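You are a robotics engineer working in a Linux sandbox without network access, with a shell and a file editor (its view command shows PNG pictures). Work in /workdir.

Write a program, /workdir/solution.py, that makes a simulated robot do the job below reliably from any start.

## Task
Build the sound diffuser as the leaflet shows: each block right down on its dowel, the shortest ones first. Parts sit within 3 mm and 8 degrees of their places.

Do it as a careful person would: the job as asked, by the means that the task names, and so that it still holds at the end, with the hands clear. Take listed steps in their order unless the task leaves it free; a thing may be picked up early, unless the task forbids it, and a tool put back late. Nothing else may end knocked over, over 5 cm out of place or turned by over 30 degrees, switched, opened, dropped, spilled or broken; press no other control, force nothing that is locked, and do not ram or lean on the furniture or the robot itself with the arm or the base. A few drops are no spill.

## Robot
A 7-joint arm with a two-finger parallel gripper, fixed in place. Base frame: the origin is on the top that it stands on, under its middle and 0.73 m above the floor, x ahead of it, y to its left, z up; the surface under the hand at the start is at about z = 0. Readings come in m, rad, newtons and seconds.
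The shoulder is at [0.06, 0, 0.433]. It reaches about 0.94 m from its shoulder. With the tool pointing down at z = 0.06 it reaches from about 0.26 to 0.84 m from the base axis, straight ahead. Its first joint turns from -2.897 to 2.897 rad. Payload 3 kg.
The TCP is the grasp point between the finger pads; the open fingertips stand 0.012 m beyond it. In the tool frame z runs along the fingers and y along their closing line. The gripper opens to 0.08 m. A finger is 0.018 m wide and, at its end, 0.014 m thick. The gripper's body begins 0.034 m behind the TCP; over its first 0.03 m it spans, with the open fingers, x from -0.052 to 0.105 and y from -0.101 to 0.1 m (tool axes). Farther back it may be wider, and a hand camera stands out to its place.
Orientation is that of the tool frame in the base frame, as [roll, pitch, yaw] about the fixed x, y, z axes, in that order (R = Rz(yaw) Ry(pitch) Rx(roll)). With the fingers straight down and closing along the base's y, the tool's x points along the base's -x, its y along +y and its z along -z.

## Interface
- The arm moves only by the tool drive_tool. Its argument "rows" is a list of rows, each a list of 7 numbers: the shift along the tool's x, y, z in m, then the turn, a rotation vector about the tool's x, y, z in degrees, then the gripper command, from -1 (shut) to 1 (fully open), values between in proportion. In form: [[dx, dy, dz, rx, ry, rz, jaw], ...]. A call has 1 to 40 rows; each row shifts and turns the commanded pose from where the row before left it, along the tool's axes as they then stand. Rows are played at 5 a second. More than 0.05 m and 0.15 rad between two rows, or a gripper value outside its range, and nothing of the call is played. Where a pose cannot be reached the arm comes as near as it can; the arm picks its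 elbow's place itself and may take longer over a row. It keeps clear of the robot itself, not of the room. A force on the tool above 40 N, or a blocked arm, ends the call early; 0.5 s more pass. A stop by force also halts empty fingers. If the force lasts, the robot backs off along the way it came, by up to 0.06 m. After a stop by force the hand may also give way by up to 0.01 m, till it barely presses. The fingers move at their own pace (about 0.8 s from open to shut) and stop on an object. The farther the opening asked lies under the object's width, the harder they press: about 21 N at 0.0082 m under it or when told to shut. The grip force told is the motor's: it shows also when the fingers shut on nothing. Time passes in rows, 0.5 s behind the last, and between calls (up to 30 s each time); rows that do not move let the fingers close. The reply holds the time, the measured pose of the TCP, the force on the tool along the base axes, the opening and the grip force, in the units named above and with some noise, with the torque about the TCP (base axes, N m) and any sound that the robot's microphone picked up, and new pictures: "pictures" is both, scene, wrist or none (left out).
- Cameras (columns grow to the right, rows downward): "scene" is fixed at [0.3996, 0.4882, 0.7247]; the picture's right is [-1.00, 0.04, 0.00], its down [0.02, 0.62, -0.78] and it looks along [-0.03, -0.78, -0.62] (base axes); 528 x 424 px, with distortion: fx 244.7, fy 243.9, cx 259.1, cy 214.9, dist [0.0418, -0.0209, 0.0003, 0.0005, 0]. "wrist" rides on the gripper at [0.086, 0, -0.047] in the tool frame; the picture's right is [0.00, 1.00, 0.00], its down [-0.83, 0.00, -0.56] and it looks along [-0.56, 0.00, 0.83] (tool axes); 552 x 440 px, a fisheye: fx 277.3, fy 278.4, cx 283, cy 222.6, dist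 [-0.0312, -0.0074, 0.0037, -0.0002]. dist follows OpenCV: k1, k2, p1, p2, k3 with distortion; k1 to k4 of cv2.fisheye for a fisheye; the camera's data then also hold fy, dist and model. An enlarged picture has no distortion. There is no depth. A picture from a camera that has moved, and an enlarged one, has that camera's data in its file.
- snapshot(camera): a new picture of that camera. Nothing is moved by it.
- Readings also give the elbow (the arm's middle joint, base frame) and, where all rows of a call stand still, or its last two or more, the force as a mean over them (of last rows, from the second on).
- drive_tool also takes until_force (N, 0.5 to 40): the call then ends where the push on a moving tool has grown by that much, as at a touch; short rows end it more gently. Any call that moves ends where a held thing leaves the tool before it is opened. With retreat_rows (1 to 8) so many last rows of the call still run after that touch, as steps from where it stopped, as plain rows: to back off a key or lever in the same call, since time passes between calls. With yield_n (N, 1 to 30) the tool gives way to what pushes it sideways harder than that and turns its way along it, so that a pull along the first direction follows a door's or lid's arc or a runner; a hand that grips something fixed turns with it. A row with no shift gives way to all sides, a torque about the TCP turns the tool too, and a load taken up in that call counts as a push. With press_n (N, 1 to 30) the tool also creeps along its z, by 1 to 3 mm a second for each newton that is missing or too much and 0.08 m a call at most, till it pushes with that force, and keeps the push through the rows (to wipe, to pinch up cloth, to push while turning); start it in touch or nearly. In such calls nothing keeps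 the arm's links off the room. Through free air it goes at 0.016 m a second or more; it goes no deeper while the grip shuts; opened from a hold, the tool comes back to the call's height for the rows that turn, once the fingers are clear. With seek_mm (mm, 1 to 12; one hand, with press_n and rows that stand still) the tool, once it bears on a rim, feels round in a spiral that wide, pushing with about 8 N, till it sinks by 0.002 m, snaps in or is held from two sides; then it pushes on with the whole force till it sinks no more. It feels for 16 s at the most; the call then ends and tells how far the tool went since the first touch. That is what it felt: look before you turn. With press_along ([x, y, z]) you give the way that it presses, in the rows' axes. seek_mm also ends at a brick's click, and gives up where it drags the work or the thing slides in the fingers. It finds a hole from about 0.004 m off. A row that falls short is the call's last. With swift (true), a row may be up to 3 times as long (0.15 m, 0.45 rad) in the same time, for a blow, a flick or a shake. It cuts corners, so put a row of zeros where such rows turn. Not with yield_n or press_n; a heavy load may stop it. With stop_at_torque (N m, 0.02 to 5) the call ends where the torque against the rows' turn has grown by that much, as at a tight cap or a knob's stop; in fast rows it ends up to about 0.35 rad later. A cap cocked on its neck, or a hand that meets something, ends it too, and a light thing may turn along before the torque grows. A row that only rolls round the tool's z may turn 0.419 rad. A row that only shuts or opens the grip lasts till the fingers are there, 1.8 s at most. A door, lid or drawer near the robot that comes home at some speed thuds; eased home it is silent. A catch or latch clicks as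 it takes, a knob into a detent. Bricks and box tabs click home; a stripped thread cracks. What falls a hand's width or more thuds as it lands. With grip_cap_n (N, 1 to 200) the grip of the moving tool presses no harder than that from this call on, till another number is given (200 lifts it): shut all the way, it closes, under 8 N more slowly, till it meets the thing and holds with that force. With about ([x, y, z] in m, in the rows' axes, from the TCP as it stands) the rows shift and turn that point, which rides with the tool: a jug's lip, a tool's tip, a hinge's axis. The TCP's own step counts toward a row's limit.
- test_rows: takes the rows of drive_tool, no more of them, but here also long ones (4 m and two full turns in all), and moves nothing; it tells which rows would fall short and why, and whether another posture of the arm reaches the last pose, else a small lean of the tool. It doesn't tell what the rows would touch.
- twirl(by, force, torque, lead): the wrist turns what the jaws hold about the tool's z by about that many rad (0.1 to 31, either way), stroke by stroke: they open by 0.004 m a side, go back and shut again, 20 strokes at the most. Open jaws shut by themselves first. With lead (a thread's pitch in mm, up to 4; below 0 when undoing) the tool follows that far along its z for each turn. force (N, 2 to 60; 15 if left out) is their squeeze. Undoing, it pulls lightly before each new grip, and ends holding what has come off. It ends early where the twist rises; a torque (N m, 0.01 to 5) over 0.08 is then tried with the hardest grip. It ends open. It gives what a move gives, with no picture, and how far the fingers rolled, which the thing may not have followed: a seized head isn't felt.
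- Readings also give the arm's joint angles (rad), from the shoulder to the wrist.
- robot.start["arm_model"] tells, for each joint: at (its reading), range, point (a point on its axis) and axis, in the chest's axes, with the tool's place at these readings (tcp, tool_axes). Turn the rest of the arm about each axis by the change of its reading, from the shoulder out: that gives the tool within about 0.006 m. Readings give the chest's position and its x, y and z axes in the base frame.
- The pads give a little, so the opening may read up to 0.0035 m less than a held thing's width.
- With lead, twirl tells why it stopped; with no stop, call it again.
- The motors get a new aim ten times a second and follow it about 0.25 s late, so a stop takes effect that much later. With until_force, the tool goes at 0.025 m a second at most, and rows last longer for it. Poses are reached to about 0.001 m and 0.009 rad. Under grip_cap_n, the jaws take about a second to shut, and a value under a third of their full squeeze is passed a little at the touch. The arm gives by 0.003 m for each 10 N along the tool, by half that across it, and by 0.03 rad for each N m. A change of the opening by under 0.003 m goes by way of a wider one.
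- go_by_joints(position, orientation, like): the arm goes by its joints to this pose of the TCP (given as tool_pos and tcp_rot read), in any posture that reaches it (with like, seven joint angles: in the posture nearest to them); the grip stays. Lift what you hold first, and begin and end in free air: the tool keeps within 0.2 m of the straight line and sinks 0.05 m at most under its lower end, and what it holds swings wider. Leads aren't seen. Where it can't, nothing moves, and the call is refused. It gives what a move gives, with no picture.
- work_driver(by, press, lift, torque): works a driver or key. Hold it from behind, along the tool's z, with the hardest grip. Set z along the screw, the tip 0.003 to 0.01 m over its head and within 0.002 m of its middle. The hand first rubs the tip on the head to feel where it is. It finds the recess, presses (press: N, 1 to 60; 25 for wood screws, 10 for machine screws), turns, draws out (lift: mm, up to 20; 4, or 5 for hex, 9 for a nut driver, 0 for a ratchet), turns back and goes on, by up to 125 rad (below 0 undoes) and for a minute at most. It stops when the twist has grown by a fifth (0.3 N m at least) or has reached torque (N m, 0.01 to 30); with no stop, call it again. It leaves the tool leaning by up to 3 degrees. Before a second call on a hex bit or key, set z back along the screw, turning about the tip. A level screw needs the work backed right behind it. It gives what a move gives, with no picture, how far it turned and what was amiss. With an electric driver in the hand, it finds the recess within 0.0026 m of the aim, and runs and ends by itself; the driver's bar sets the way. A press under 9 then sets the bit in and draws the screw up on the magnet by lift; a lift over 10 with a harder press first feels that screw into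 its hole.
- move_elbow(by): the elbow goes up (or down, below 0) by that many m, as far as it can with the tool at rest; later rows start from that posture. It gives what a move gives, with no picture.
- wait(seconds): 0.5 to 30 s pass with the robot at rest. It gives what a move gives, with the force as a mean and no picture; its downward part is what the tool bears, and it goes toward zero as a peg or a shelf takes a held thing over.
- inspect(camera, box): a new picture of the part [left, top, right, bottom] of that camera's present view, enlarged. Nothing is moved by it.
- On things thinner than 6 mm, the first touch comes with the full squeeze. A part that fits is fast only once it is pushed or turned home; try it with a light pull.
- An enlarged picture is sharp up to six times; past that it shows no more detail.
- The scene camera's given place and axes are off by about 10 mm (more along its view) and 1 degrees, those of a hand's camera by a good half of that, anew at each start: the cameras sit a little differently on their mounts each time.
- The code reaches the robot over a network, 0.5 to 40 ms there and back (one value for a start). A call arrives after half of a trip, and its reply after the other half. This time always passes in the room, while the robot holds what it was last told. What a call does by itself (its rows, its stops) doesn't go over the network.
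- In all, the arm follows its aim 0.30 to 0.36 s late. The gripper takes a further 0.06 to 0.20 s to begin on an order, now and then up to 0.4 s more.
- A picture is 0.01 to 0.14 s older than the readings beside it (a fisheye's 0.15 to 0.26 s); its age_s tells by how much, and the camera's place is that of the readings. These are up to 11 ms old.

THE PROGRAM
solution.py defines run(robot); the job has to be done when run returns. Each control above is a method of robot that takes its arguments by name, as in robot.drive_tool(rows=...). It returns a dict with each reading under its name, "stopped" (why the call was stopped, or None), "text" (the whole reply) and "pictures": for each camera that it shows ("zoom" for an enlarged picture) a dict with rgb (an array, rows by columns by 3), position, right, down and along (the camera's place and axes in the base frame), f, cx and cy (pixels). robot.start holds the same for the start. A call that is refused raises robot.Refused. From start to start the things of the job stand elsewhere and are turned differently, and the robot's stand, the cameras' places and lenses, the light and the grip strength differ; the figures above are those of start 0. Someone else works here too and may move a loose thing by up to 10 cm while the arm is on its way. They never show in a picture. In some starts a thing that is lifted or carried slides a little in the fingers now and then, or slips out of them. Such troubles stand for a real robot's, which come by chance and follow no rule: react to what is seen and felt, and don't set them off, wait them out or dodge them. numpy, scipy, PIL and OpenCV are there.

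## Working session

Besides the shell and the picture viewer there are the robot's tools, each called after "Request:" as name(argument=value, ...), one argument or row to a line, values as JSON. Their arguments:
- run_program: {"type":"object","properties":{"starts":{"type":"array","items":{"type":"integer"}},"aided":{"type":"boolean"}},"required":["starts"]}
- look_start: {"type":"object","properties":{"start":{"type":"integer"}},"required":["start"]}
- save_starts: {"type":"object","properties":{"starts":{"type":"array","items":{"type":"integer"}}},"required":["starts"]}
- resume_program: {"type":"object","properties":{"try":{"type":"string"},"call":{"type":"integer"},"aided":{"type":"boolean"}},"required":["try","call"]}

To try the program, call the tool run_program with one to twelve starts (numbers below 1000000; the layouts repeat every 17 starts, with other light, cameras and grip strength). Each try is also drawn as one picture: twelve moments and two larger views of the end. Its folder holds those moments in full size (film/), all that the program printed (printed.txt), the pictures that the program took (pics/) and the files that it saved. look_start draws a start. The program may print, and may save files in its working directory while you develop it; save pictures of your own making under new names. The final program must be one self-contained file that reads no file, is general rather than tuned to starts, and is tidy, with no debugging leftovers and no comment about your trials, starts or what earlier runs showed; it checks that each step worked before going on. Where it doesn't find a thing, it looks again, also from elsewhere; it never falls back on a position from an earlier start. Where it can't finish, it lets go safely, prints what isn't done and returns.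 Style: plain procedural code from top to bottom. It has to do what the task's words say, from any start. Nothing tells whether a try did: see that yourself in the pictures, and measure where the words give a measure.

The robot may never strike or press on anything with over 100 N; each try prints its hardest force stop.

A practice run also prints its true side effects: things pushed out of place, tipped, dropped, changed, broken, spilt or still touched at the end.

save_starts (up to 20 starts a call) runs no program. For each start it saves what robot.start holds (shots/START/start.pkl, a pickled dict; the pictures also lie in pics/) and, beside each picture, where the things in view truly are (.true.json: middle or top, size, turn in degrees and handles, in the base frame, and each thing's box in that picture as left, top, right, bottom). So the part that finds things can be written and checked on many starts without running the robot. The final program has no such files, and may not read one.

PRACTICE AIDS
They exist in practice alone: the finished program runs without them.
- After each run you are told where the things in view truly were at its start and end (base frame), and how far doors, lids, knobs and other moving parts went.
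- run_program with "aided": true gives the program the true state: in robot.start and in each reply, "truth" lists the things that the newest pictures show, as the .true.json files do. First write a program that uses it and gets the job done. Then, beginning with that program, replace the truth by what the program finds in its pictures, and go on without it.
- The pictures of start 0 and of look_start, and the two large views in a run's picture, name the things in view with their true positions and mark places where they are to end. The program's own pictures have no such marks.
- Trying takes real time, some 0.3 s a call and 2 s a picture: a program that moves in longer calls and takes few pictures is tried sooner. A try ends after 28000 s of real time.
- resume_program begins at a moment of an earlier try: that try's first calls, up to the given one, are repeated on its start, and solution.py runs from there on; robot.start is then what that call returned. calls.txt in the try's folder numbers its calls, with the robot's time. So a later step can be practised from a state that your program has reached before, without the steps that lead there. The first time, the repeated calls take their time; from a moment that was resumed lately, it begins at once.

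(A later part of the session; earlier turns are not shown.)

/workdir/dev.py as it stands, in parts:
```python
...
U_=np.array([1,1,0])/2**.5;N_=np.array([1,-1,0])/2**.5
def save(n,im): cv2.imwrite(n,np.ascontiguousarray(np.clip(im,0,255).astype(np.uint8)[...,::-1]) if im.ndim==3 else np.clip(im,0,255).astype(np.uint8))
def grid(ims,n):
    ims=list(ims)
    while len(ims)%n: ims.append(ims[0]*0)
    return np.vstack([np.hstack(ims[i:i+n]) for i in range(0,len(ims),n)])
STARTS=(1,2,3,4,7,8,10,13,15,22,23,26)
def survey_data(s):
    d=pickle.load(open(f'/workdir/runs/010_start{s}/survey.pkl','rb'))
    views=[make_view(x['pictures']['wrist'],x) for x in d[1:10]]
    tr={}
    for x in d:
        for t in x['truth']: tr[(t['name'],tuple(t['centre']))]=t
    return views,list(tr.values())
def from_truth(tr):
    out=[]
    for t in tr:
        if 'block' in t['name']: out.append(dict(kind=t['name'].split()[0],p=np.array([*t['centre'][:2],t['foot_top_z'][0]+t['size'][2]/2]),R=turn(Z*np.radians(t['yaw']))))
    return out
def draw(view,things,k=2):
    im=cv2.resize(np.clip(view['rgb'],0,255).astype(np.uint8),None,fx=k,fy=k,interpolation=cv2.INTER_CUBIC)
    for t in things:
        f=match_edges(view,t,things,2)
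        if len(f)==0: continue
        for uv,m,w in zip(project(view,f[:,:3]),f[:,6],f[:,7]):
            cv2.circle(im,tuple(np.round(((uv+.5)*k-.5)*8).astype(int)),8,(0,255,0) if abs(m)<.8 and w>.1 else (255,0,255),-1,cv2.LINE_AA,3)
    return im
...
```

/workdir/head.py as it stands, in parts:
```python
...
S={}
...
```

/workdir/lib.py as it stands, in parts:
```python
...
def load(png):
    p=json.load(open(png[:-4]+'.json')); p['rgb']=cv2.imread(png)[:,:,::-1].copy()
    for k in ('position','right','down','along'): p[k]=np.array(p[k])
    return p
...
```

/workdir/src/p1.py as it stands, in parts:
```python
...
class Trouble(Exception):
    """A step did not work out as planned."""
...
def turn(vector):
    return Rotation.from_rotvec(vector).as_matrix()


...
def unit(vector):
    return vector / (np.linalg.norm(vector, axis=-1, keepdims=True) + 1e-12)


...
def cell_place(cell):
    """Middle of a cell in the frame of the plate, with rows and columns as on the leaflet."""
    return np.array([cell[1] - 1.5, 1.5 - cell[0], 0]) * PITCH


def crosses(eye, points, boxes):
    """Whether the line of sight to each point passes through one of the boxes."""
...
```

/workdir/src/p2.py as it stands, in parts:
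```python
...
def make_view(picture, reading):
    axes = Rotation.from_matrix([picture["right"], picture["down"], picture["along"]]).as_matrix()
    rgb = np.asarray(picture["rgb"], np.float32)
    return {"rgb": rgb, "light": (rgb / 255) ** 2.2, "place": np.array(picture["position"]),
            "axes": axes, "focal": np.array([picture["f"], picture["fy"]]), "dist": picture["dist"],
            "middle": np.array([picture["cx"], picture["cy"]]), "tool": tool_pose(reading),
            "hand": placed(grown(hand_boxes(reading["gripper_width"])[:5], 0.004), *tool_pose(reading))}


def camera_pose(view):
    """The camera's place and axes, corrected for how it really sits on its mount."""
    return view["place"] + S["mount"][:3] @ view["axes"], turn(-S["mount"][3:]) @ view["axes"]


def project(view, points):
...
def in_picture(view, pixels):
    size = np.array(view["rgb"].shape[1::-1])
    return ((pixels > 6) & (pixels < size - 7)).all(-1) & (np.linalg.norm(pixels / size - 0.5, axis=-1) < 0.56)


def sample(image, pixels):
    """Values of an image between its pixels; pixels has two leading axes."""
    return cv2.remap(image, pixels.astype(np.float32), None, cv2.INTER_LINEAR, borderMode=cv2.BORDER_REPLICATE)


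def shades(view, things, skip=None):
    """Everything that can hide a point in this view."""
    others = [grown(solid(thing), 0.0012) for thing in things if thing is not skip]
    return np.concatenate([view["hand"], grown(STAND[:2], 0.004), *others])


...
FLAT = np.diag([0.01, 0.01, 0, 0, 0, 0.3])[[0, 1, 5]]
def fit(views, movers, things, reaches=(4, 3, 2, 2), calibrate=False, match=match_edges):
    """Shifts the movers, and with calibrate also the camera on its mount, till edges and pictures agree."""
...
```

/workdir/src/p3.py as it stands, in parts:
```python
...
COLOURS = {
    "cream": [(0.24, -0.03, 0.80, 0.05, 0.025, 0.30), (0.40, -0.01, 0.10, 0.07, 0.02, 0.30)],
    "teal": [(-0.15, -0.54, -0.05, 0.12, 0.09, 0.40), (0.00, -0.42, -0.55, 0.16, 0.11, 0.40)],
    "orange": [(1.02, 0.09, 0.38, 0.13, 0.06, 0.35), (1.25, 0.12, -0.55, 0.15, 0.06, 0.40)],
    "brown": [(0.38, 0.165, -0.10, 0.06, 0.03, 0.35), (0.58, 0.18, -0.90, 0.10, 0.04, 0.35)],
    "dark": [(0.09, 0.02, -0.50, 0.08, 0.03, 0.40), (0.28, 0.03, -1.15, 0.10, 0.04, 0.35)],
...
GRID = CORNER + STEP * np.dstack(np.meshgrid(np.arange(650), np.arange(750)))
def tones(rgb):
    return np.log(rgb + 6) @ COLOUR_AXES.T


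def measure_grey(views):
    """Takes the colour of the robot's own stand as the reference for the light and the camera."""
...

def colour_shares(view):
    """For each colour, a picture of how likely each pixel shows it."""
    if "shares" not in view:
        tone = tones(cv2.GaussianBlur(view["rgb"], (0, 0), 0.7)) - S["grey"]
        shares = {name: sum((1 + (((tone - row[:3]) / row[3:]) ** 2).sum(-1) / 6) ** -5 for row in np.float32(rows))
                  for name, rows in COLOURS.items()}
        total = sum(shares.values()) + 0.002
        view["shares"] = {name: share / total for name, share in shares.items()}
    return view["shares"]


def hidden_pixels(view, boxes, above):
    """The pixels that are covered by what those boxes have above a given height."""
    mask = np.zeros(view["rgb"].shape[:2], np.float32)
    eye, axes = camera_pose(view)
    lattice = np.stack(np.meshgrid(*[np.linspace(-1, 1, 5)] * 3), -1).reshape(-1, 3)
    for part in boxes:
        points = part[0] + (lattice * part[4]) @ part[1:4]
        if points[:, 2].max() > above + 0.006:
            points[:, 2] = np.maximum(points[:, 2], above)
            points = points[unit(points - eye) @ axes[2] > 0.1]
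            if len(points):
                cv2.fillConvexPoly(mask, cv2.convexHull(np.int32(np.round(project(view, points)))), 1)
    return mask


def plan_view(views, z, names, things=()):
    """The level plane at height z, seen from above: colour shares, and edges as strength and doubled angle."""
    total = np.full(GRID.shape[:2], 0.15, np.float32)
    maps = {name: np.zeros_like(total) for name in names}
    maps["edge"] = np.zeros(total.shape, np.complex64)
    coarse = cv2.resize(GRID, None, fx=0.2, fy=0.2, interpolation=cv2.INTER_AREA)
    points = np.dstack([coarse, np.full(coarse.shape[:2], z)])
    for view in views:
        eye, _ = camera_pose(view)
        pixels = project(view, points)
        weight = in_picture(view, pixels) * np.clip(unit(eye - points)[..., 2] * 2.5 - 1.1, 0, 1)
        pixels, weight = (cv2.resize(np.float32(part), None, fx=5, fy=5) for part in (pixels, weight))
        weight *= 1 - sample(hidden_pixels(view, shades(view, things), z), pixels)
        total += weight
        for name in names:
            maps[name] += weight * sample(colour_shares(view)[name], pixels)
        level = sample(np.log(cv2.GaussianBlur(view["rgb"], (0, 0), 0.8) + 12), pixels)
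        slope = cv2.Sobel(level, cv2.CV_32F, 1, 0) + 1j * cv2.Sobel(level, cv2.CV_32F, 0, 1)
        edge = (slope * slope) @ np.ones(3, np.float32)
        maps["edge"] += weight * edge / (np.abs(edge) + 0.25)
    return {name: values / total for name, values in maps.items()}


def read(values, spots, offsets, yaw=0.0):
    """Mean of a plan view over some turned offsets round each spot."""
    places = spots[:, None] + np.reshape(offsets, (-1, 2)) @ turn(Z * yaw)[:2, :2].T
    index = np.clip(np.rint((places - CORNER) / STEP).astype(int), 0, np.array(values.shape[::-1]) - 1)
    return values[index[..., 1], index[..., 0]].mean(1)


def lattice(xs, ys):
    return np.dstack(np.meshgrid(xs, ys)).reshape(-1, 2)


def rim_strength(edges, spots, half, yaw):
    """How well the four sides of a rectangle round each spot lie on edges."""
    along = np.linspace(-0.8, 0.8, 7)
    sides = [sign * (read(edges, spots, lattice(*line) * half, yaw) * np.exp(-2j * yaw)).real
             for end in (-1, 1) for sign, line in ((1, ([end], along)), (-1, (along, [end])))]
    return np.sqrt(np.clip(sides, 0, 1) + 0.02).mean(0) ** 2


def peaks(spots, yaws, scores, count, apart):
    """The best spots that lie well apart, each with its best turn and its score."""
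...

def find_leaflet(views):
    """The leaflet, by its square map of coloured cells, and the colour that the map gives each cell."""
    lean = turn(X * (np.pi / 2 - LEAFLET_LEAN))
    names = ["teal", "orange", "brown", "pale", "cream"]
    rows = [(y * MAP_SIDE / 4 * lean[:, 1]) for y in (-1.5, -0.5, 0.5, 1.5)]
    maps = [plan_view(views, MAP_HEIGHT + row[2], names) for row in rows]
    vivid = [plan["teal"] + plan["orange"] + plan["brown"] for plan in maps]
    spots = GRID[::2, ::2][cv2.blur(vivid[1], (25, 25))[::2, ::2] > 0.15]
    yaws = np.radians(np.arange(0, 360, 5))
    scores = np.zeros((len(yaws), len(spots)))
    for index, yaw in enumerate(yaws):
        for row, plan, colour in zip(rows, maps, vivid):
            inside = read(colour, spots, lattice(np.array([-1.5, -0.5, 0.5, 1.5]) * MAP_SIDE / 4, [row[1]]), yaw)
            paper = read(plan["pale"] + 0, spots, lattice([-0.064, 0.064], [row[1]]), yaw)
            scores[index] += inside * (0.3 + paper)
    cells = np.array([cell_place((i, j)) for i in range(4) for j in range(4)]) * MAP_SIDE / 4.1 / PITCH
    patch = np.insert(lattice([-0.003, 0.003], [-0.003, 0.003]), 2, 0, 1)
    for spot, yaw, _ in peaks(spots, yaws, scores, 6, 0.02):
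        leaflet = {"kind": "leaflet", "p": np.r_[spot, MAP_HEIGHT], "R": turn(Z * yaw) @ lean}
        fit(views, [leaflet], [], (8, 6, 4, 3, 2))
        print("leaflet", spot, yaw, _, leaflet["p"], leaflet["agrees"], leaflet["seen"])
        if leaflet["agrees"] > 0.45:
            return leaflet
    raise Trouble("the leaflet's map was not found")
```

View /workdir/v/a.png

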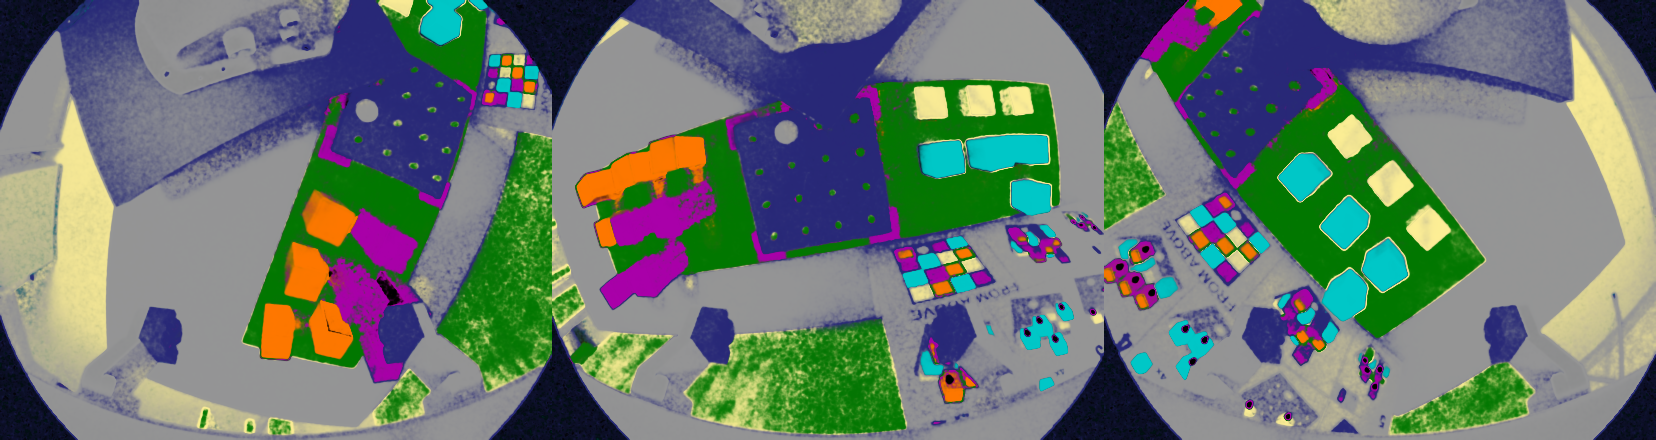

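View /workdir/v/b.png

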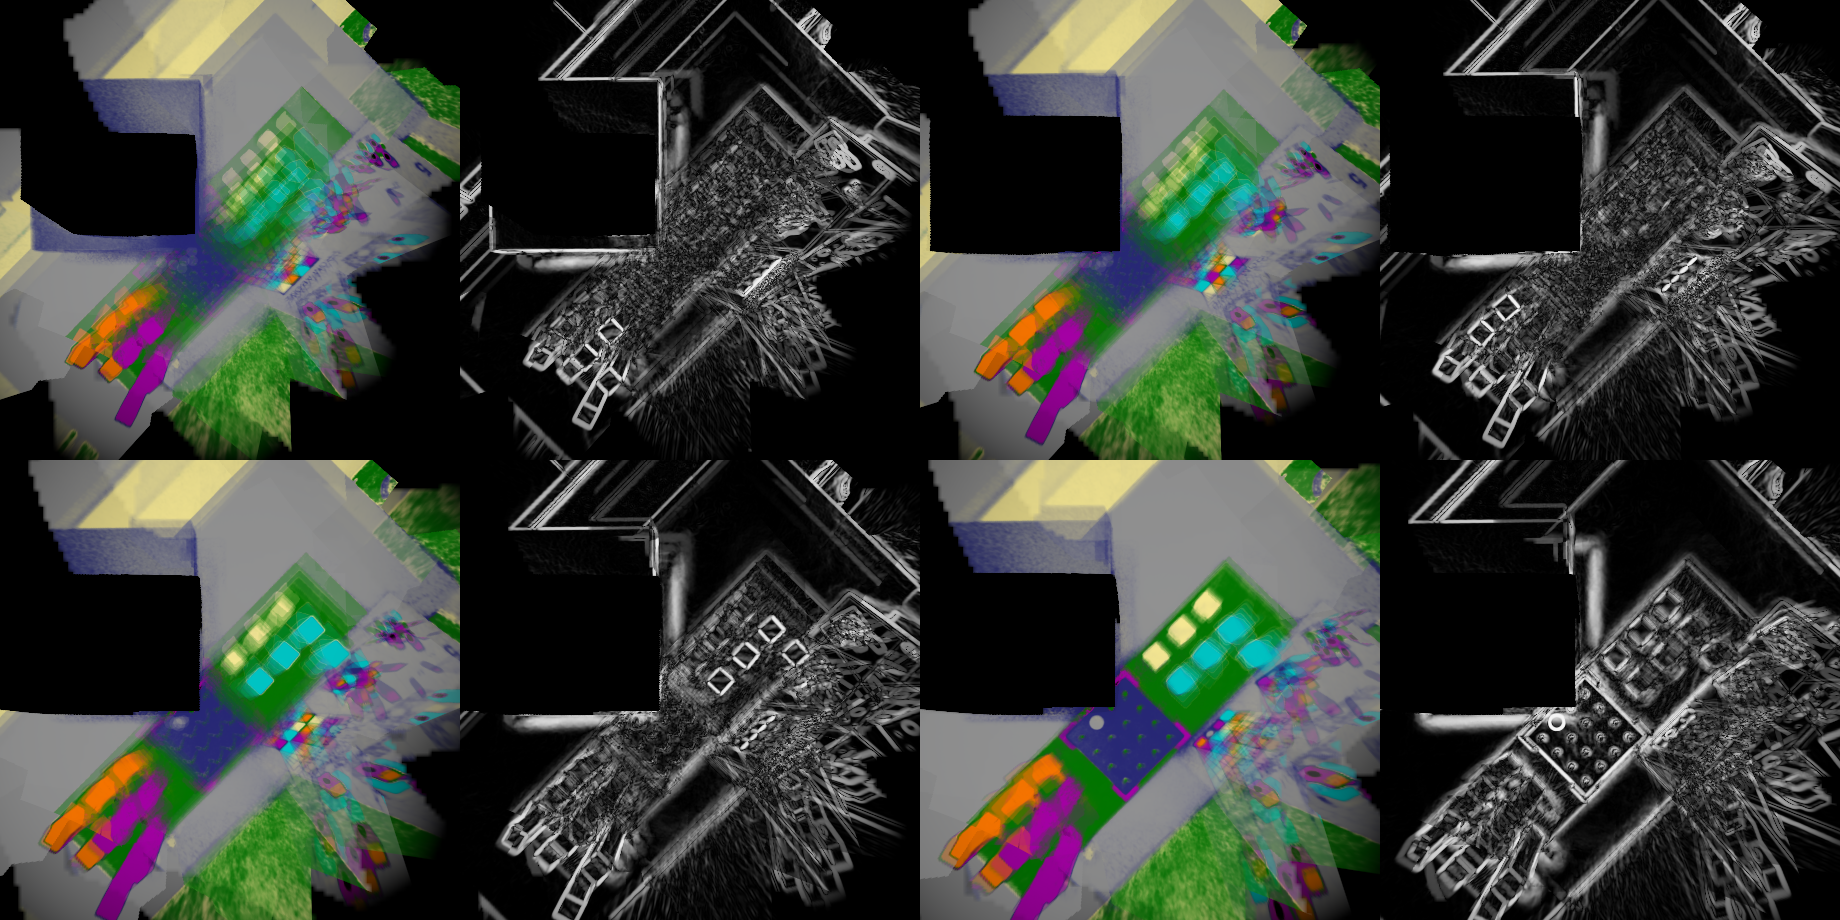

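```bash
cd /workdir && python - <<'E'
s=open('src/p3.py').read()
a=s.index('def colour_shares'); b=s.index('def hidden_pixels')
s=s[:a]+'''def colour_shares(view):
    """For each colour, a picture of how likely each pixel shows it."""
    if "shares" not in view:
        tone = cv2.split(tones(view["smooth"]) - S["grey"])
        shares = {name: 0 for name in COLOURS}
        for name, rows in COLOURS.items():
            for row in rows:
                distance = sum(cv2.pow((tone[i] - row[i]) / row[3 + i], 2) for i in range(3))
                shares[name] += cv2.pow(6 / (6 + distance), 5)
        total = sum(shares.values()) + 0.002
        view["shares"] = {name: share / total for name, share in shares.items()}
    return view["shares"]


'''+s[b:]
a=s.index('def plan_view'); b=s.index('def read(')
s=s[:a]+'''def plan_view(views, z, names, things=()):
    """The level plane at height z, seen from above: colour shares, and edges as strength and doubled angle."""
    total = np.full(GRID.shape[:2], 0.15, np.float32)
    maps = {name: np.zeros(total.shape, np.complex64 if name == "edge" else np.float32) for name in names}
    points = np.insert(GRID[2::5, 2::5], 2, z, -1)
    for view in views:
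        pixels = project(view, points)
        weight = in_picture(view, pixels) * np.clip(unit(camera_pose(view)[0] - points)[..., 2] * 2.5 - 1.1, 0, 1)
        if not weight.any():
            continue
        left, top, wide, high = cv2.boundingRect(np.uint8(weight > 0))
        pixels, weight = (cv2.resize(np.float32(part[top:top + high, left:left + wide]), None, fx=5, fy=5)
                          for part in (pixels, weight))
        window = np.s_[5 * top:5 * (top + high), 5 * left:5 * (left + wide)]
        weight *= 1 - sample(hidden_pixels(view, shades(view, things), z), pixels)
        total[window] += weight
        for name in names:
            if name == "edge":
                level = cv2.log(sample(view["smooth"], pixels) + 12)
                slope = cv2.Sobel(level, cv2.CV_32F, 1, 0) + 1j * cv2.Sobel(level, cv2.CV_32F, 0, 1)
                edge = sum(slope[..., channel] ** 2 for channel in range(3))
                maps[name][window] += weight * edge / (np.abs(edge) + 0.25)
            else:
                maps[name][window] += weight * sample(colour_shares(view)[name], pixels)
    return {name: values / total for name, values in maps.items()}


'''+s[b:]
a=s.index('def find_leaflet')
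s=s[:a]+'''def read_map(views, leaflet):
    """The colour that the leaflet's map gives each cell, and the cell with the white dot."""
    patch = np.insert(lattice([-0.003, 0, 0.003], [-0.003, 0, 0.003]), 2, 0, 1)
    pattern, warmth = {}, {}
    for cell in np.ndindex(4, 4):
        points = leaflet["p"] + (cell_place(cell) * MAP_SIDE / 4.1 / PITCH + patch) @ leaflet["R"].T
        votes, warm = dict.fromkeys([*HEIGHT, "pale"], 0.0), []
        for view in views:
            eye, pixels = camera_pose(view)[0], project(view, points)
            clear = in_picture(view, pixels).all() and not crosses(eye, points, shades(view, [])).any()
            if clear and unit(eye - points[0]) @ leaflet["R"][:, 2] > 0.4:
                warm.append(tones(sample(view["rgb"], pixels[None]))[..., 0].mean())
                for name in votes:
                    votes[name] += sample(colour_shares(view)[name], pixels[None]).mean()
        votes["cream"] += votes.pop("pale")
        pattern[cell] = max(votes, key=votes.get)
        if votes[pattern[cell]] <= 0.4 * len(warm):
            return None, None
        if pattern[cell] == "cream":
            warmth[cell] = np.median(warm)
    dot = min(warmth, key=warmth.get, default=None)
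    return {cell: kind for cell, kind in pattern.items() if cell != dot}, dot


def find_leaflet(views):
    """The leaflet, by its square map of coloured cells on white paper."""
    lean = turn(X * (np.pi / 2 - LEAFLET_LEAN))
    steps = np.array([-1.5, -0.5, 0.5, 1.5]) * MAP_SIDE / 4
    maps = [plan_view(views, MAP_HEIGHT + step * lean[2, 1], ["teal", "orange", "brown", "pale"]) for step in steps]
    vivid = [plan["teal"] + plan["orange"] + plan["brown"] for plan in maps]
    spots = GRID[::2, ::2][cv2.blur(vivid[1], (25, 25))[::2, ::2] > 0.15]
    yaws = np.radians(np.arange(0, 360, 5))
    scores = np.zeros((len(yaws), len(spots)))
    for index, yaw in enumerate(yaws):
        for back, plan, colour in zip(steps * lean[1, 1], maps, vivid):
            paper = np.minimum(*(read(plan["pale"], spots, [side, back], yaw) for side in (-0.066, 0.066)))
            scores[index] += read(colour, spots, lattice(steps, [back]), yaw) * (0.1 + paper)
    found = [{"kind": "leaflet", "p": np.r_[spot, MAP_HEIGHT], "R": turn(Z * yaw) @ lean}
             for spot, yaw, _ in peaks(spots, yaws, scores, 5, 0.015)]
    for leaflet in found:
        fit(views, [leaflet], [], (6, 5, 4, 3))
        pattern, dot = read_map(views, leaflet)
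        if dot and set(pattern.values()) == set(HEIGHT):
            return leaflet, pattern, dot
    raise Trouble("the leaflet's map was not found")


def find_plate(views, level, built=()):
    """The plate lying at a given level: a dark square with a white dot, dowels, and the blocks built on it so far."""
    top = level + PLATE_THICK
    plan = plan_view(views, top, ["pale", "dark", "wood", "edge"])
    tips = plan_view(views, top + DOWEL_HEIGHT * 0.7, ["wood"])["wood"]
    tops = {kind: plan_view(views, top + HEIGHT[kind], [kind])[kind] for kind in {S["pattern"][cell] for cell in built}}
    between = lattice(*[np.linspace(-2, 2, 5) * PITCH * 0.98] * 2)
    dark = cv2.blur(plan["dark"], (3, 3))
    spots = GRID[::2, ::2][cv2.blur(dark, (80, 80))[::2, ::2] > (0.08 if built else 0.35)]
    yaws = np.radians(np.arange(0, 360, 3))
    scores = np.zeros((len(yaws), len(spots)))
    for index, yaw in enumerate(yaws):
        marks = read(plan["pale"], spots, cell_place(S["dot"])[:2] + lattice([-0.005, 0.005], [-0.005, 0.005]), yaw)
        for cell, kind in S["pattern"].items():
            marks += read(tops[kind] if cell in built else tips, spots, cell_place(cell)[:2], yaw) / 4
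        scores[index] = marks * (read(dark, spots, between, yaw) + 0.02 * len(built))
    for spot, yaw, _ in peaks(spots, yaws, scores, 1, 0.1):
        return {"kind": "plate", "p": np.r_[spot, top], "R": turn(Z * yaw)}
    raise Trouble("the plate was not found")


def find_jig(views, plate):
    """The board under the plate, which runs along one of the plate's sides."""
    wood = plan_view(views, BOARD[2], ["wood"])["wood"]
    ends = lattice([-0.14, -0.12, 0.12, 0.14], [-0.06, 0, 0.06])
    yaws = np.arctan2(plate["R"][1, 0], plate["R"][0, 0]) + np.array([0, np.pi / 2])
    yaw = max(yaws, key=lambda yaw: read(wood, plate["p"][None, :2], ends, yaw)[0])
    return np.r_[plate["p"][:2], 0], turn(Z * yaw)


def on_board(spots, margin=0.0):
    p, R = S["jig"]
    return (np.abs((spots[..., :2] - p[:2]) @ R[:2, :2]) < BOARD[:2] / 2 + margin).all(-1)


def block_guesses(views, kind, things, lying):
    """Likely poses of blocks of one colour, standing or lying, from their top faces."""
    half = np.array([HEIGHT[kind] if lying else SIDE, SIDE]) / 2
    high = SIDE if lying else HEIGHT[kind]
    yaws = np.radians(np.arange(0, 180 if lying else 90, 6))
    guesses = []
    for level in (BOARD[2], 0):
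        plan = plan_view(views, level + high, [kind, "edge"], things)
        spots = GRID[cv2.blur(plan[kind], (13, 13)) > 0.45]
        spots = spots[on_board(spots, 0.005) if level else ~on_board(spots, -0.005)]
        inside = lattice([-0.7, 0, 0.7], [-0.7, 0, 0.7]) * half
        edges = cv2.blur(plan["edge"].real, (2, 2)) + 1j * cv2.blur(plan["edge"].imag, (2, 2))
        scores = np.array([read(plan[kind], spots, inside, yaw) * rim_strength(edges, spots, half, yaw) for yaw in yaws])
        for spot, yaw, score in peaks(spots, yaws, scores, 8, 0.012):
            R = turn(Z * yaw) @ turn(Y * np.pi / 2 * lying)
            guesses.append({"kind": kind, "p": np.r_[spot, level + high / 2], "R": R, "score": score})
    return sorted(guesses, key=lambda guess: -guess["score"])
'''
open('src/p3.py','w').write(s)
s=open('src/p2.py').read()
s=s.replace('''"light": (rgb / 255) ** 2.2,''','''"light": (rgb / 255) ** 2.2, "smooth": cv2.GaussianBlur(rgb, (0, 0), 0.7),''')
open('src/p2.py','w').write(s)
E
cat > t12.py <<'E'
PARTS=['p1','p2','p3']; exec(open('dev.py').read())
for s in STARTS:
    views,tr=survey_data(s); T=from_truth(tr); S['mount']=np.zeros(6); t0=time.time(); measure_grey(views)
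    leaflet,S['pattern'],S['dot']=find_leaflet(views); t1=time.time()
    plate=find_plate(views,BOARD[2]); p0=plate['p'].copy(); y0=yaw(plate['R']); t2=time.time()
    plate['ways']=FLAT[:2]; fit(views,[plate],[],(10,4),True,match_dot); plate.pop('ways'); m1=S['mount'].copy()
    fit(views,[plate,leaflet],[plate],(4,3,2),True); S['jig']=find_jig(views,plate); t3=time.time()
    print(s,''.join(S['pattern'].get(c,'.')[0] for c in np.ndindex(4,4)),'leaf',leaflet['p']@U_,leaflet['p']@N_,'%.1f %.2f'%(yaw(leaflet['R']),leaflet['agrees']),'plate',p0[:2]*1000,y0,plate['p'][:2]*1000,'%.1f %.2f'%(yaw(plate['R']),plate['agrees']),m1[:3]*1000,S['mount'][:3]*1000,np.degrees(S['mount'][3:]),'%.0f %.0f %.0f'%(t1-t0,t2-t1,t3-t2))
    if s in (1,22):
        things=[plate,leaflet]
        for kind in list(HEIGHT)[::-1]:
            g=block_guesses(views,kind,things,False)
            print(kind,[('%.2f'%x['score'],int(min(np.linalg.norm(x['p']-t['p']) for t in T if t['kind']==kind)*1000)) for x in g[:9]])
            things+=[t for t in T if t['kind']==kind]
        print(time.time()-t3)
E
python t12.py
```

```text
1 btoccobtoctbtb.o leaf 0.11857653879951394 0.36665231391132375 -135.4 0.62 plate [ 158. -182.] -135.0 [ 159.4  -183.05] -134.6 0.67 [2.29 1.91 2.08] [3.86 1.32 1.74] [-0.32 -0.09  0.2 ] 9 4 1
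brown [('0.71', 2), ('0.56', 4), ('0.53', 3), ('0.37', 5), ('0.37', 34), ('0.30', 38), ('0.26', 41), ('0.20', 13), ('0.06', 19)]
orange [('0.76', 3), ('0.76', 4), ('0.49', 0), ('0.47', 5), ('0.39', 33), ('0.28', 38), ('0.25', 35), ('0.21', 9)]
teal [('0.77', 1), ('0.75', 3), ('0.71', 3), ('0.67', 4), ('0.22', 35), ('0.22', 11), ('0.19', 14), ('0.19', 12)]
cream [('0.80', 3), ('0.80', 2), ('0.79', 3), ('0.23', 10), ('0.21', 14), ('0.19', 15), ('0.19', 14), ('0.18', 11), ('0.14', 322)]
12.879318952560425
2 btoccobtoctbtb.o leaf 0.11743881848147271 0.367762699215171 -135.6 0.63 plate [ 158. -186.] -135.0 [ 159.8  -183.73] -134.8 0.68 [2.43 0.51 6.41] [4.84 2.78 5.89] [ 0.16 -0.25  0.07] 5 2 1Traceback (most recent call last):
  File "/workdir/t12.py", line 4, in <module>
    leaflet,S['pattern'],S['dot']=find_leaflet(views); t1=time.time()
                                  ~~~~~~~~~~~~^^^^^^^
  File "sol", line 454, in find_leaflet
Trouble: the leaflet's map was not found
```

```bash
cd /workdir && python - <<'E'
s=open('src/p3.py').read()
a=s.index('def find_plate'); b=s.index('def find_jig')
s=s[:a]+'''def find_plate(views, level, built):
    """The plate at a given level: a dark square with dowels, a white dot and the blocks built on it so far.

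    Returns it with the cell that holds the dot."""
    top = level + PLATE_THICK
    plan = plan_view(views, top, ["pale", "dark"])
    tips = np.maximum(plan_view(views, top + DOWEL_HEIGHT * 0.7, ["wood"])["wood"], plan["pale"])
    tops = {kind: plan_view(views, top + HEIGHT[kind], [kind])[kind] for kind in set(built.values())}
    between = lattice(*[np.linspace(-2, 2, 5) * PITCH * 0.98] * 2)
    spots = GRID[::2, ::2][cv2.blur(plan["dark"], (80, 80))[::2, ::2] > (0.05 if built else 0.35)]
    yaws = np.radians(np.arange(0, 360 if built else 90, 3))
    scores = np.zeros((len(yaws), len(spots)))
    for index, yaw in enumerate(yaws):
        for cell in np.ndindex(4, 4):
            scores[index] += read(tops[built[cell]] if cell in built else tips, spots, cell_place(cell)[:2], yaw)
        scores[index] *= read(plan["dark"], spots, between, yaw) + 0.02 * len(built)
    for spot, yaw, _ in peaks(spots, yaws, scores, 1, 0.1):
        disc = lattice([-0.006, 0.006], [-0.006, 0.006])
        white = {cell: read(plan["pale"], spot[None], cell_place(cell)[:2] + disc, yaw)[0] for cell in np.ndindex(4, 4)}
        return {"kind": "plate", "p": np.r_[spot, top], "R": turn(Z * yaw)}, max(white, key=white.get)
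    raise Trouble("the plate was not found")


def align_plate(plate, dot):
    """Turns the plate's frame by right angles till the dot, seen in the given cell, is in the leaflet's."""
    for quarter in range(4):
        spin = turn(Z * quarter * np.pi / 2)
        if np.allclose(spin @ cell_place(S["dot"]), cell_place(dot)):
            plate["R"] = plate["R"] @ spin
            return
    raise Trouble("the plate's dot is not where the leaflet has it")


'''+s[b:]
open('src/p3.py','w').write(s)
E
cat > t12.py <<'E'
PARTS=['p1','p2','p3']; exec(open('dev.py').read())
out={}
for s in STARTS:
    views,tr=survey_data(s); T=from_truth(tr); S['mount']=np.zeros(6); t0=time.time(); measure_grey(views)
    plate,dot=find_plate(views,BOARD[2],{}); S['dot']=dot; p0=plate['p'].copy(); y0=yaw(plate['R']); t1=time.time()
    plate['ways']=FLAT[:2]; fit(views,[plate],[],(10,4),True,match_dot); plate.pop('ways'); m1=S['mount'].copy()
    fit(views,[plate],[plate],(4,3,2),True); S['jig']=find_jig(views,plate); t2=time.time()
    leaflet,S['pattern'],S['dot']=find_leaflet(views); align_plate(plate,dot); t3=time.time()
    print(s,''.join(S['pattern'].get(c,'.')[0] for c in np.ndindex(4,4)),'leaf %.3f %.3f %.1f %.2f'%(leaflet['p']@U_,leaflet['p']@N_,yaw(leaflet['R']),leaflet['agrees']),'plate',p0[:2]*1000,'%.0f'%y0,plate['p'][:2]*1000,'%.1f %.2f'%(yaw(plate['R']),plate['agrees']),S['mount'][:3]*1000,np.degrees(S['mount'][3:]),'%.0f %.0f %.0f'%(t1-t0,t2-t1,t3-t2))
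    out[s]=(dict(S),plate,leaflet)
pickle.dump(out,open('fit1.pkl','wb'))
E
python t12.py
```

```text
1 btoccobtoctbtb.o leaf 0.119 0.367 -135.4 0.58 plate [ 158. -182.] 45 [ 159.57 -183.02] -134.5 0.68 [3.19 2.59 1.58] [-0.12  0.07  0.18] 2 1 3
2 btoccobtoctbtb.o leaf 0.118 0.368 -135.5 0.61 plate [ 158. -186.] 45 [ 159.93 -183.62] -134.7 0.68 [5.19 2.36 5.7 ] [ 0.09 -0.25 -0.01] 1 1 3Traceback (most recent call last):
  File "/workdir/t12.py", line 8, in <module>
    leaflet,S['pattern'],S['dot']=find_leaflet(views); align_plate(plate,dot); t3=time.time()
                                                       ~~~~~~~~~~~^^^^^^^^^^^
  File "sol", line 487, in align_plate
Trouble: the plate's dot is not where the leaflet has it
```

```bash
cd /workdir && cat > t13.py <<'E'
PARTS=['p1','p2','p3']; exec(open('dev.py').read())
s=3
views,tr=survey_data(s); T=from_truth(tr); S['mount']=np.zeros(6); t0=time.time(); measure_grey(views)
plate,dot=find_plate(views,BOARD[2],{}); S['dot']=dot; print(plate,dot)
plate['ways']=FLAT[:2]; fit(views,[plate],[],(10,4),True,match_dot); plate.pop('ways'); print(S['mount']*1000)
fit(views,[plate],[plate],(4,3,2),True); print(S['mount']*1000,plate['p']*1000,yaw(plate['R']))
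_fit=fit
def fit(v,m,*a):
    print('from',m[0]['p']@U_,m[0]['p']@N_,yaw(m[0]['R'])); _fit(v,m,*a); print('to',m[0]['p']@U_,m[0]['p']@N_,yaw(m[0]['R']),m[0]['agrees'])
leaflet,S['pattern'],S['dot']=find_leaflet(views); print(''.join(S['pattern'].get(c,'.')[0] for c in np.ndindex(4,4)))
cols=dict(cream=(255,240,150),teal=(0,200,200),orange=(255,120,0),brown=(170,0,170),dark=(40,40,120),pale=(150,150,150),wood=(0,120,0))
def lab(sh): return sum(sh[n][...,None]*np.array(c) for n,c in cols.items() if n in sh)
save('v/a.png',grid([draw(views[i],[plate,leaflet],1) for i in (3,5,6)]+[lab(colour_shares(views[i])) for i in (3,5,6)],3))
E
python t13.py
```

```text
{'kind': 'plate', 'p': array([ 0.18, -0.16,  0.03]), 'R': array([[ 0.74, -0.67,  0.  ],
       [ 0.67,  0.74,  0.  ],
       [ 0.  ,  0.  ,  1.  ]])} (0, 0)
[ 1.96 -0.13 12.   -4.97  1.21  1.13]
[ 3.33  3.04 13.76  6.49  2.07 -6.96] [ 186.61 -157.37   27.  ] 44.4179040717616
from 0.11879393923934004 0.37052395334175087 -135.0
to 0.11795860033648685 0.3685004590105715 -134.5935372438274 0.5687679083094556
btoccobtoctbtb.o
```

View /workdir/v/a.png

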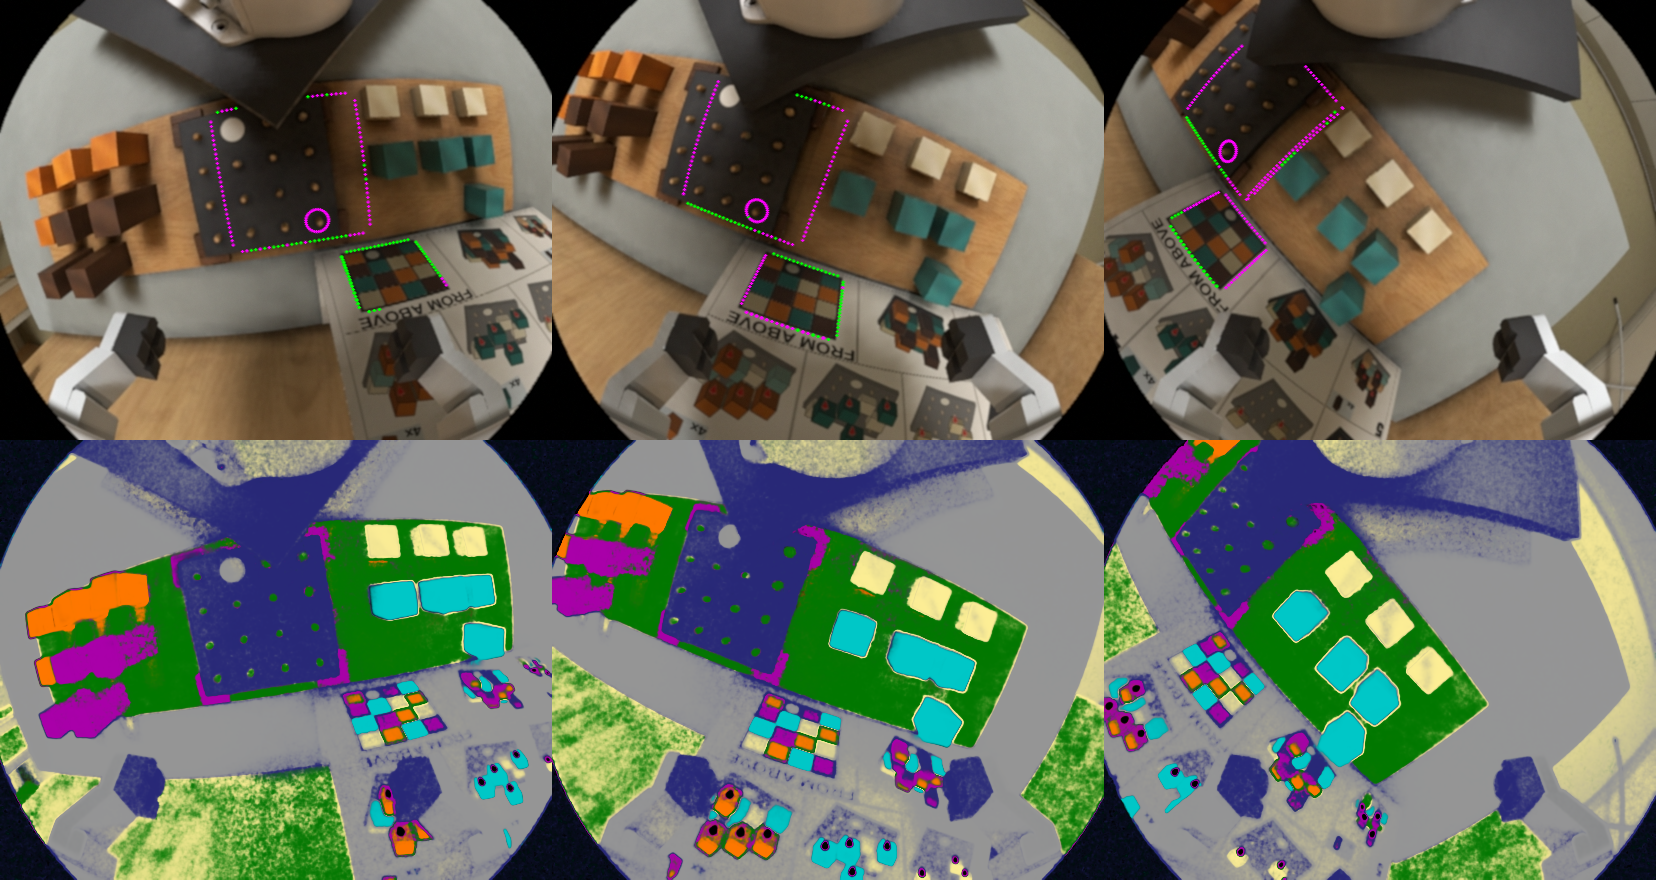

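```bash
cd /workdir && python - <<'E'
s=open('src/p3.py').read()
a=s.index('    tips = np.maximum'); b=s.index('    for spot, yaw, _ in peaks(spots, yaws, scores, 1, 0.1)')
s=s[:a]+'''    tips = plan_view(views, top + DOWEL_HEIGHT * 0.7, ["wood"])["wood"] + plan["pale"]
    tips -= cv2.blur(tips, (20, 20))
    tops = {kind: plan_view(views, top + HEIGHT[kind], [kind])[kind] for kind in set(built.values())}
    corners = lattice([-0.014, 0.014], [-0.014, 0.014])
    around = lattice(*[np.linspace(-1, 1, 7)] * 2)
    around = around[np.abs(around).max(1) == 1] * (PLATE_SIDE / 2 + 0.007)
    spots = GRID[::2, ::2][cv2.blur(plan["dark"], (80, 80))[::2, ::2] > (0.05 if built else 0.35)]
    yaws = np.radians(np.arange(0, 360 if built else 90, 3))
    scores = np.zeros((len(yaws), len(spots)))
    for index, yaw in enumerate(yaws):
        scores[index] = -6 * read(plan["dark"], spots, around, yaw)
        for cell in np.ndindex(4, 4):
            place = cell_place(cell)[:2]
            if cell in built:
                scores[index] += 2 * read(tops[built[cell]], spots, place + corners, yaw)
            else:
                scores[index] += read(plan["dark"], spots, place + corners, yaw) + read(tips, spots, place, yaw)
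'''+s[b:]
open('src/p3.py','w').write(s)
E
python t12.py
```

```text
1 btoccobtoctbtb.o leaf 0.119 0.367 -135.4 0.58 plate [ 158. -182.] 45 [ 159.57 -183.02] -134.5 0.68 [3.19 2.59 1.58] [-0.12  0.07  0.18] 2 1 4
2 btoccobtoctbtb.o leaf 0.118 0.368 -135.5 0.61 plate [ 158. -182.] 45 [ 159.94 -183.6 ] -134.7 0.68 [5.18 2.39 5.71] [ 0.1  -0.25 -0.01] 2 1 4
3 btoccobtoctbtb.o leaf 0.117 0.368 -134.9 0.55 plate [ 154. -190.] 45 [ 158.44 -184.56] -134.9 0.62 [ 3.33  4.01 14.79] [ 0.58  0.09 -0.31] 2 1 4
4 btoccobtoctbtb.o leaf 0.117 0.367 -135.2 0.63 plate [ 162. -186.] 45 [ 158.5  -183.23] -134.8 0.65 [ 2.7  -0.03 -9.91] [ 0.53  0.39 -0.4 ] 2 1 12
7 btoccobtoctbtb.o leaf 0.117 0.367 -135.2 0.67 plate [ 162. -186.] 45 [ 158.69 -184.27] -134.9 0.68 [2.78 0.   1.73] [ 0.56 -0.63 -0.29] 4 1 6
8 btoccobtoctbtb.o leaf 0.118 0.367 -135.1 0.56 plate [ 158. -186.] 45 [ 158.8  -183.45] -134.8 0.71 [ 2.45  0.23 -3.87] [ 0.07  0.2  -0.35] 4 1 6
10 btoccobtoctbtb.o leaf 0.117 0.368 -135.1 0.64 plate [ 158. -186.] 45 [ 158.82 -184.47] -134.8 0.66 [ 3.02 -0.67 -1.08] [ 0.37  0.2  -0.56] 2 1 4
13 btoccobtoctbtb.o leaf 0.119 0.368 -135.0 0.61 plate [ 162. -182.] 45 [ 160.48 -184.21] -134.6 0.59 [ 0.98  3.95 -5.18] [ 0.4  -0.58 -0.88] 3 1 9
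15 btoccobtoctbtb.o leaf 0.118 0.367 -135.3 0.60 plate [ 158. -186.] 45 [ 159.06 -184.04] -134.4 0.65 [-0.96  1.28  4.88] [ 0.25  0.16 -0.74] 4 1 5
22 btoccobtoctbtb.o leaf 0.119 0.368 -134.7 0.63 plate [ 162. -186.] 45 [ 159.99 -183.94] -134.7 0.57 [-1.32  1.4  -8.6 ] [ 0.83 -0.36 -0.12] 2 1 4
23 btoccobtoctbtb.o leaf 0.117 0.367 -135.3 0.60 plate [ 158. -186.] 45 [ 158.73 -184.  ] -134.5 0.60 [4.15 2.65 5.69] [ 0.72 -0.51  0.45] 2 1 5
26 btoccobtoctbtb.o leaf 0.117 0.366 -135.0 0.70 plate [ 158. -182.] 45 [ 158.41 -183.89] -134.6 0.62 [ 1.58  4.54 -3.57] [ 0.3  -0.18  0.28] 2 1 4
```

```bash
cd /workdir && python - <<'E'
import pickle,numpy as np
np.set_printoptions(precision=3,suppress=True,linewidth=200)
d=pickle.load(open('runs/010_start1/survey.pkl','rb'))
m=d[0]['arm_model']
for k in m: print(k,np.array(m[k]))
for x in d[1:10]: print(x['joint angles'],x['elbow'],x['t'])
print(d[1]['text'][:600])
E
cat runs/009*/calls.txt | head -30 | cut -c1-200; ls runs
```

```text
at [-0.413 -0.345 -0.003  2.849 -0.002  0.638 -0.414]
range [[-2.862  2.862]
 [-1.728  1.728]
 [-2.862  2.862]
 [ 0.105  3.037]
 [-2.862  2.862]
 [-0.576  3.124]
 [-3.648  2.077]]
point [[ 0.06   0.     0.   ]
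 [ 0.06   0.     0.   ]
 [-0.038  0.043  0.297]
 [ 0.033  0.011  0.325]
 [ 0.303 -0.107  0.066]
 [ 0.303 -0.107  0.066]
 [ 0.384 -0.143 -0.041]]
axis [[ 0.     0.     1.   ]
 [ 0.401  0.916  0.   ]
 [-0.31   0.136  0.941]
 [ 0.404  0.915  0.001]
 [ 0.545 -0.24  -0.803]
 [ 0.402  0.915  0.   ]
 [-0.     0.    -1.   ]]
slides [False False False False False False False]
tcp [ 0.384 -0.143 -0.141]
tool_axes [[-1. -0.  0.]
 [-0.  1.  0.]
 [-0.  0. -1.]]
[-1.963, -0.501, -0.049, 2.958, -0.028, 1.03, 0.019] [0.089, 0.0745, 0.7509] 8.4
[-1.457, -0.496, -0.031, 2.955, -0.017, 1.033, 0.012] [0.0481, 0.0763, 0.7512] 10.2
[-1.038, -0.497, -0.01, 2.957, -0.005, 1.033, 0.878] [0.0177, 0.0682, 0.7506] 12.2
[-0.962, -0.497, 0.002, 2.957, -0.002, 1.03, 0.0] [0.0144, 0.0622, 0.7508] 14.3
[-0.84, -0.494, -0.04, 2.953, -0.019, 1.033, -0.86] [0.0075, 0.0526, 0.7512] 16.4
[-0.429, -0.499, -0.007, 2.957, -0.007, 1.031, 0.007] [-0.0146, 0.0331, 0.7513] 18.5
[0.084, -0.496, 0.005, 2.953, 0.003, 1.033, -0.005] [-0.0175, -0.0045, 0.7497] 20.2
[0.686, -0.496, 0.014, 2.955, 0.007, 1.033, -0.007] [-0.001, -0.0507, 0.7536] 22.1
[0.714, 0.047, 0.072, 2.393, -0.002, 1.051, 0.0] [0.1293, 0.0648, 0.7457] 24.0
taken
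1 2.2 s drive_tool
2 4.3 s go_by_joints
3 6.0 s drive_tool
4 8.5 s drive_tool
5 10.8 s drive_tool
6 12.3 s drive_tool
7 14.6 s drive_tool
8 16.1 s drive_tool
9 17.9 s drive_tool
10 19.8 s drive_tool
11 22.5 s drive_tool
12 24.0 s drive_tool
13 26.5 s drive_tool
14 30.2 s drive_tool
15 33.9 s drive_tool
16 38.4 s drive_tool
17 41.1 s drive_tool
18 43.6 s drive_tool
19 45.1 s drive_tool
20 47.6 s drive_tool
21 50.1 s drive_tool
22 53.2 s drive_tool
23 55.5 s drive_tool
24 57.6 s drive_tool
25 61.1 s drive_tool
26 63.4 s drive_tool
27 65.3 s drive_tool
28 67.2 s drive_tool
29 69.1 s drive_tool
30 71.0 s drive_tool
002_start2
003_start0
004_start0
005_start0
006_start0
007_start0
008_start0
009_start0
010_start1
010_start10
010_start13
010_start15
010_start2
010_start22
010_start23
010_start26
010_start3
010_start4
010_start7
010_start8
```

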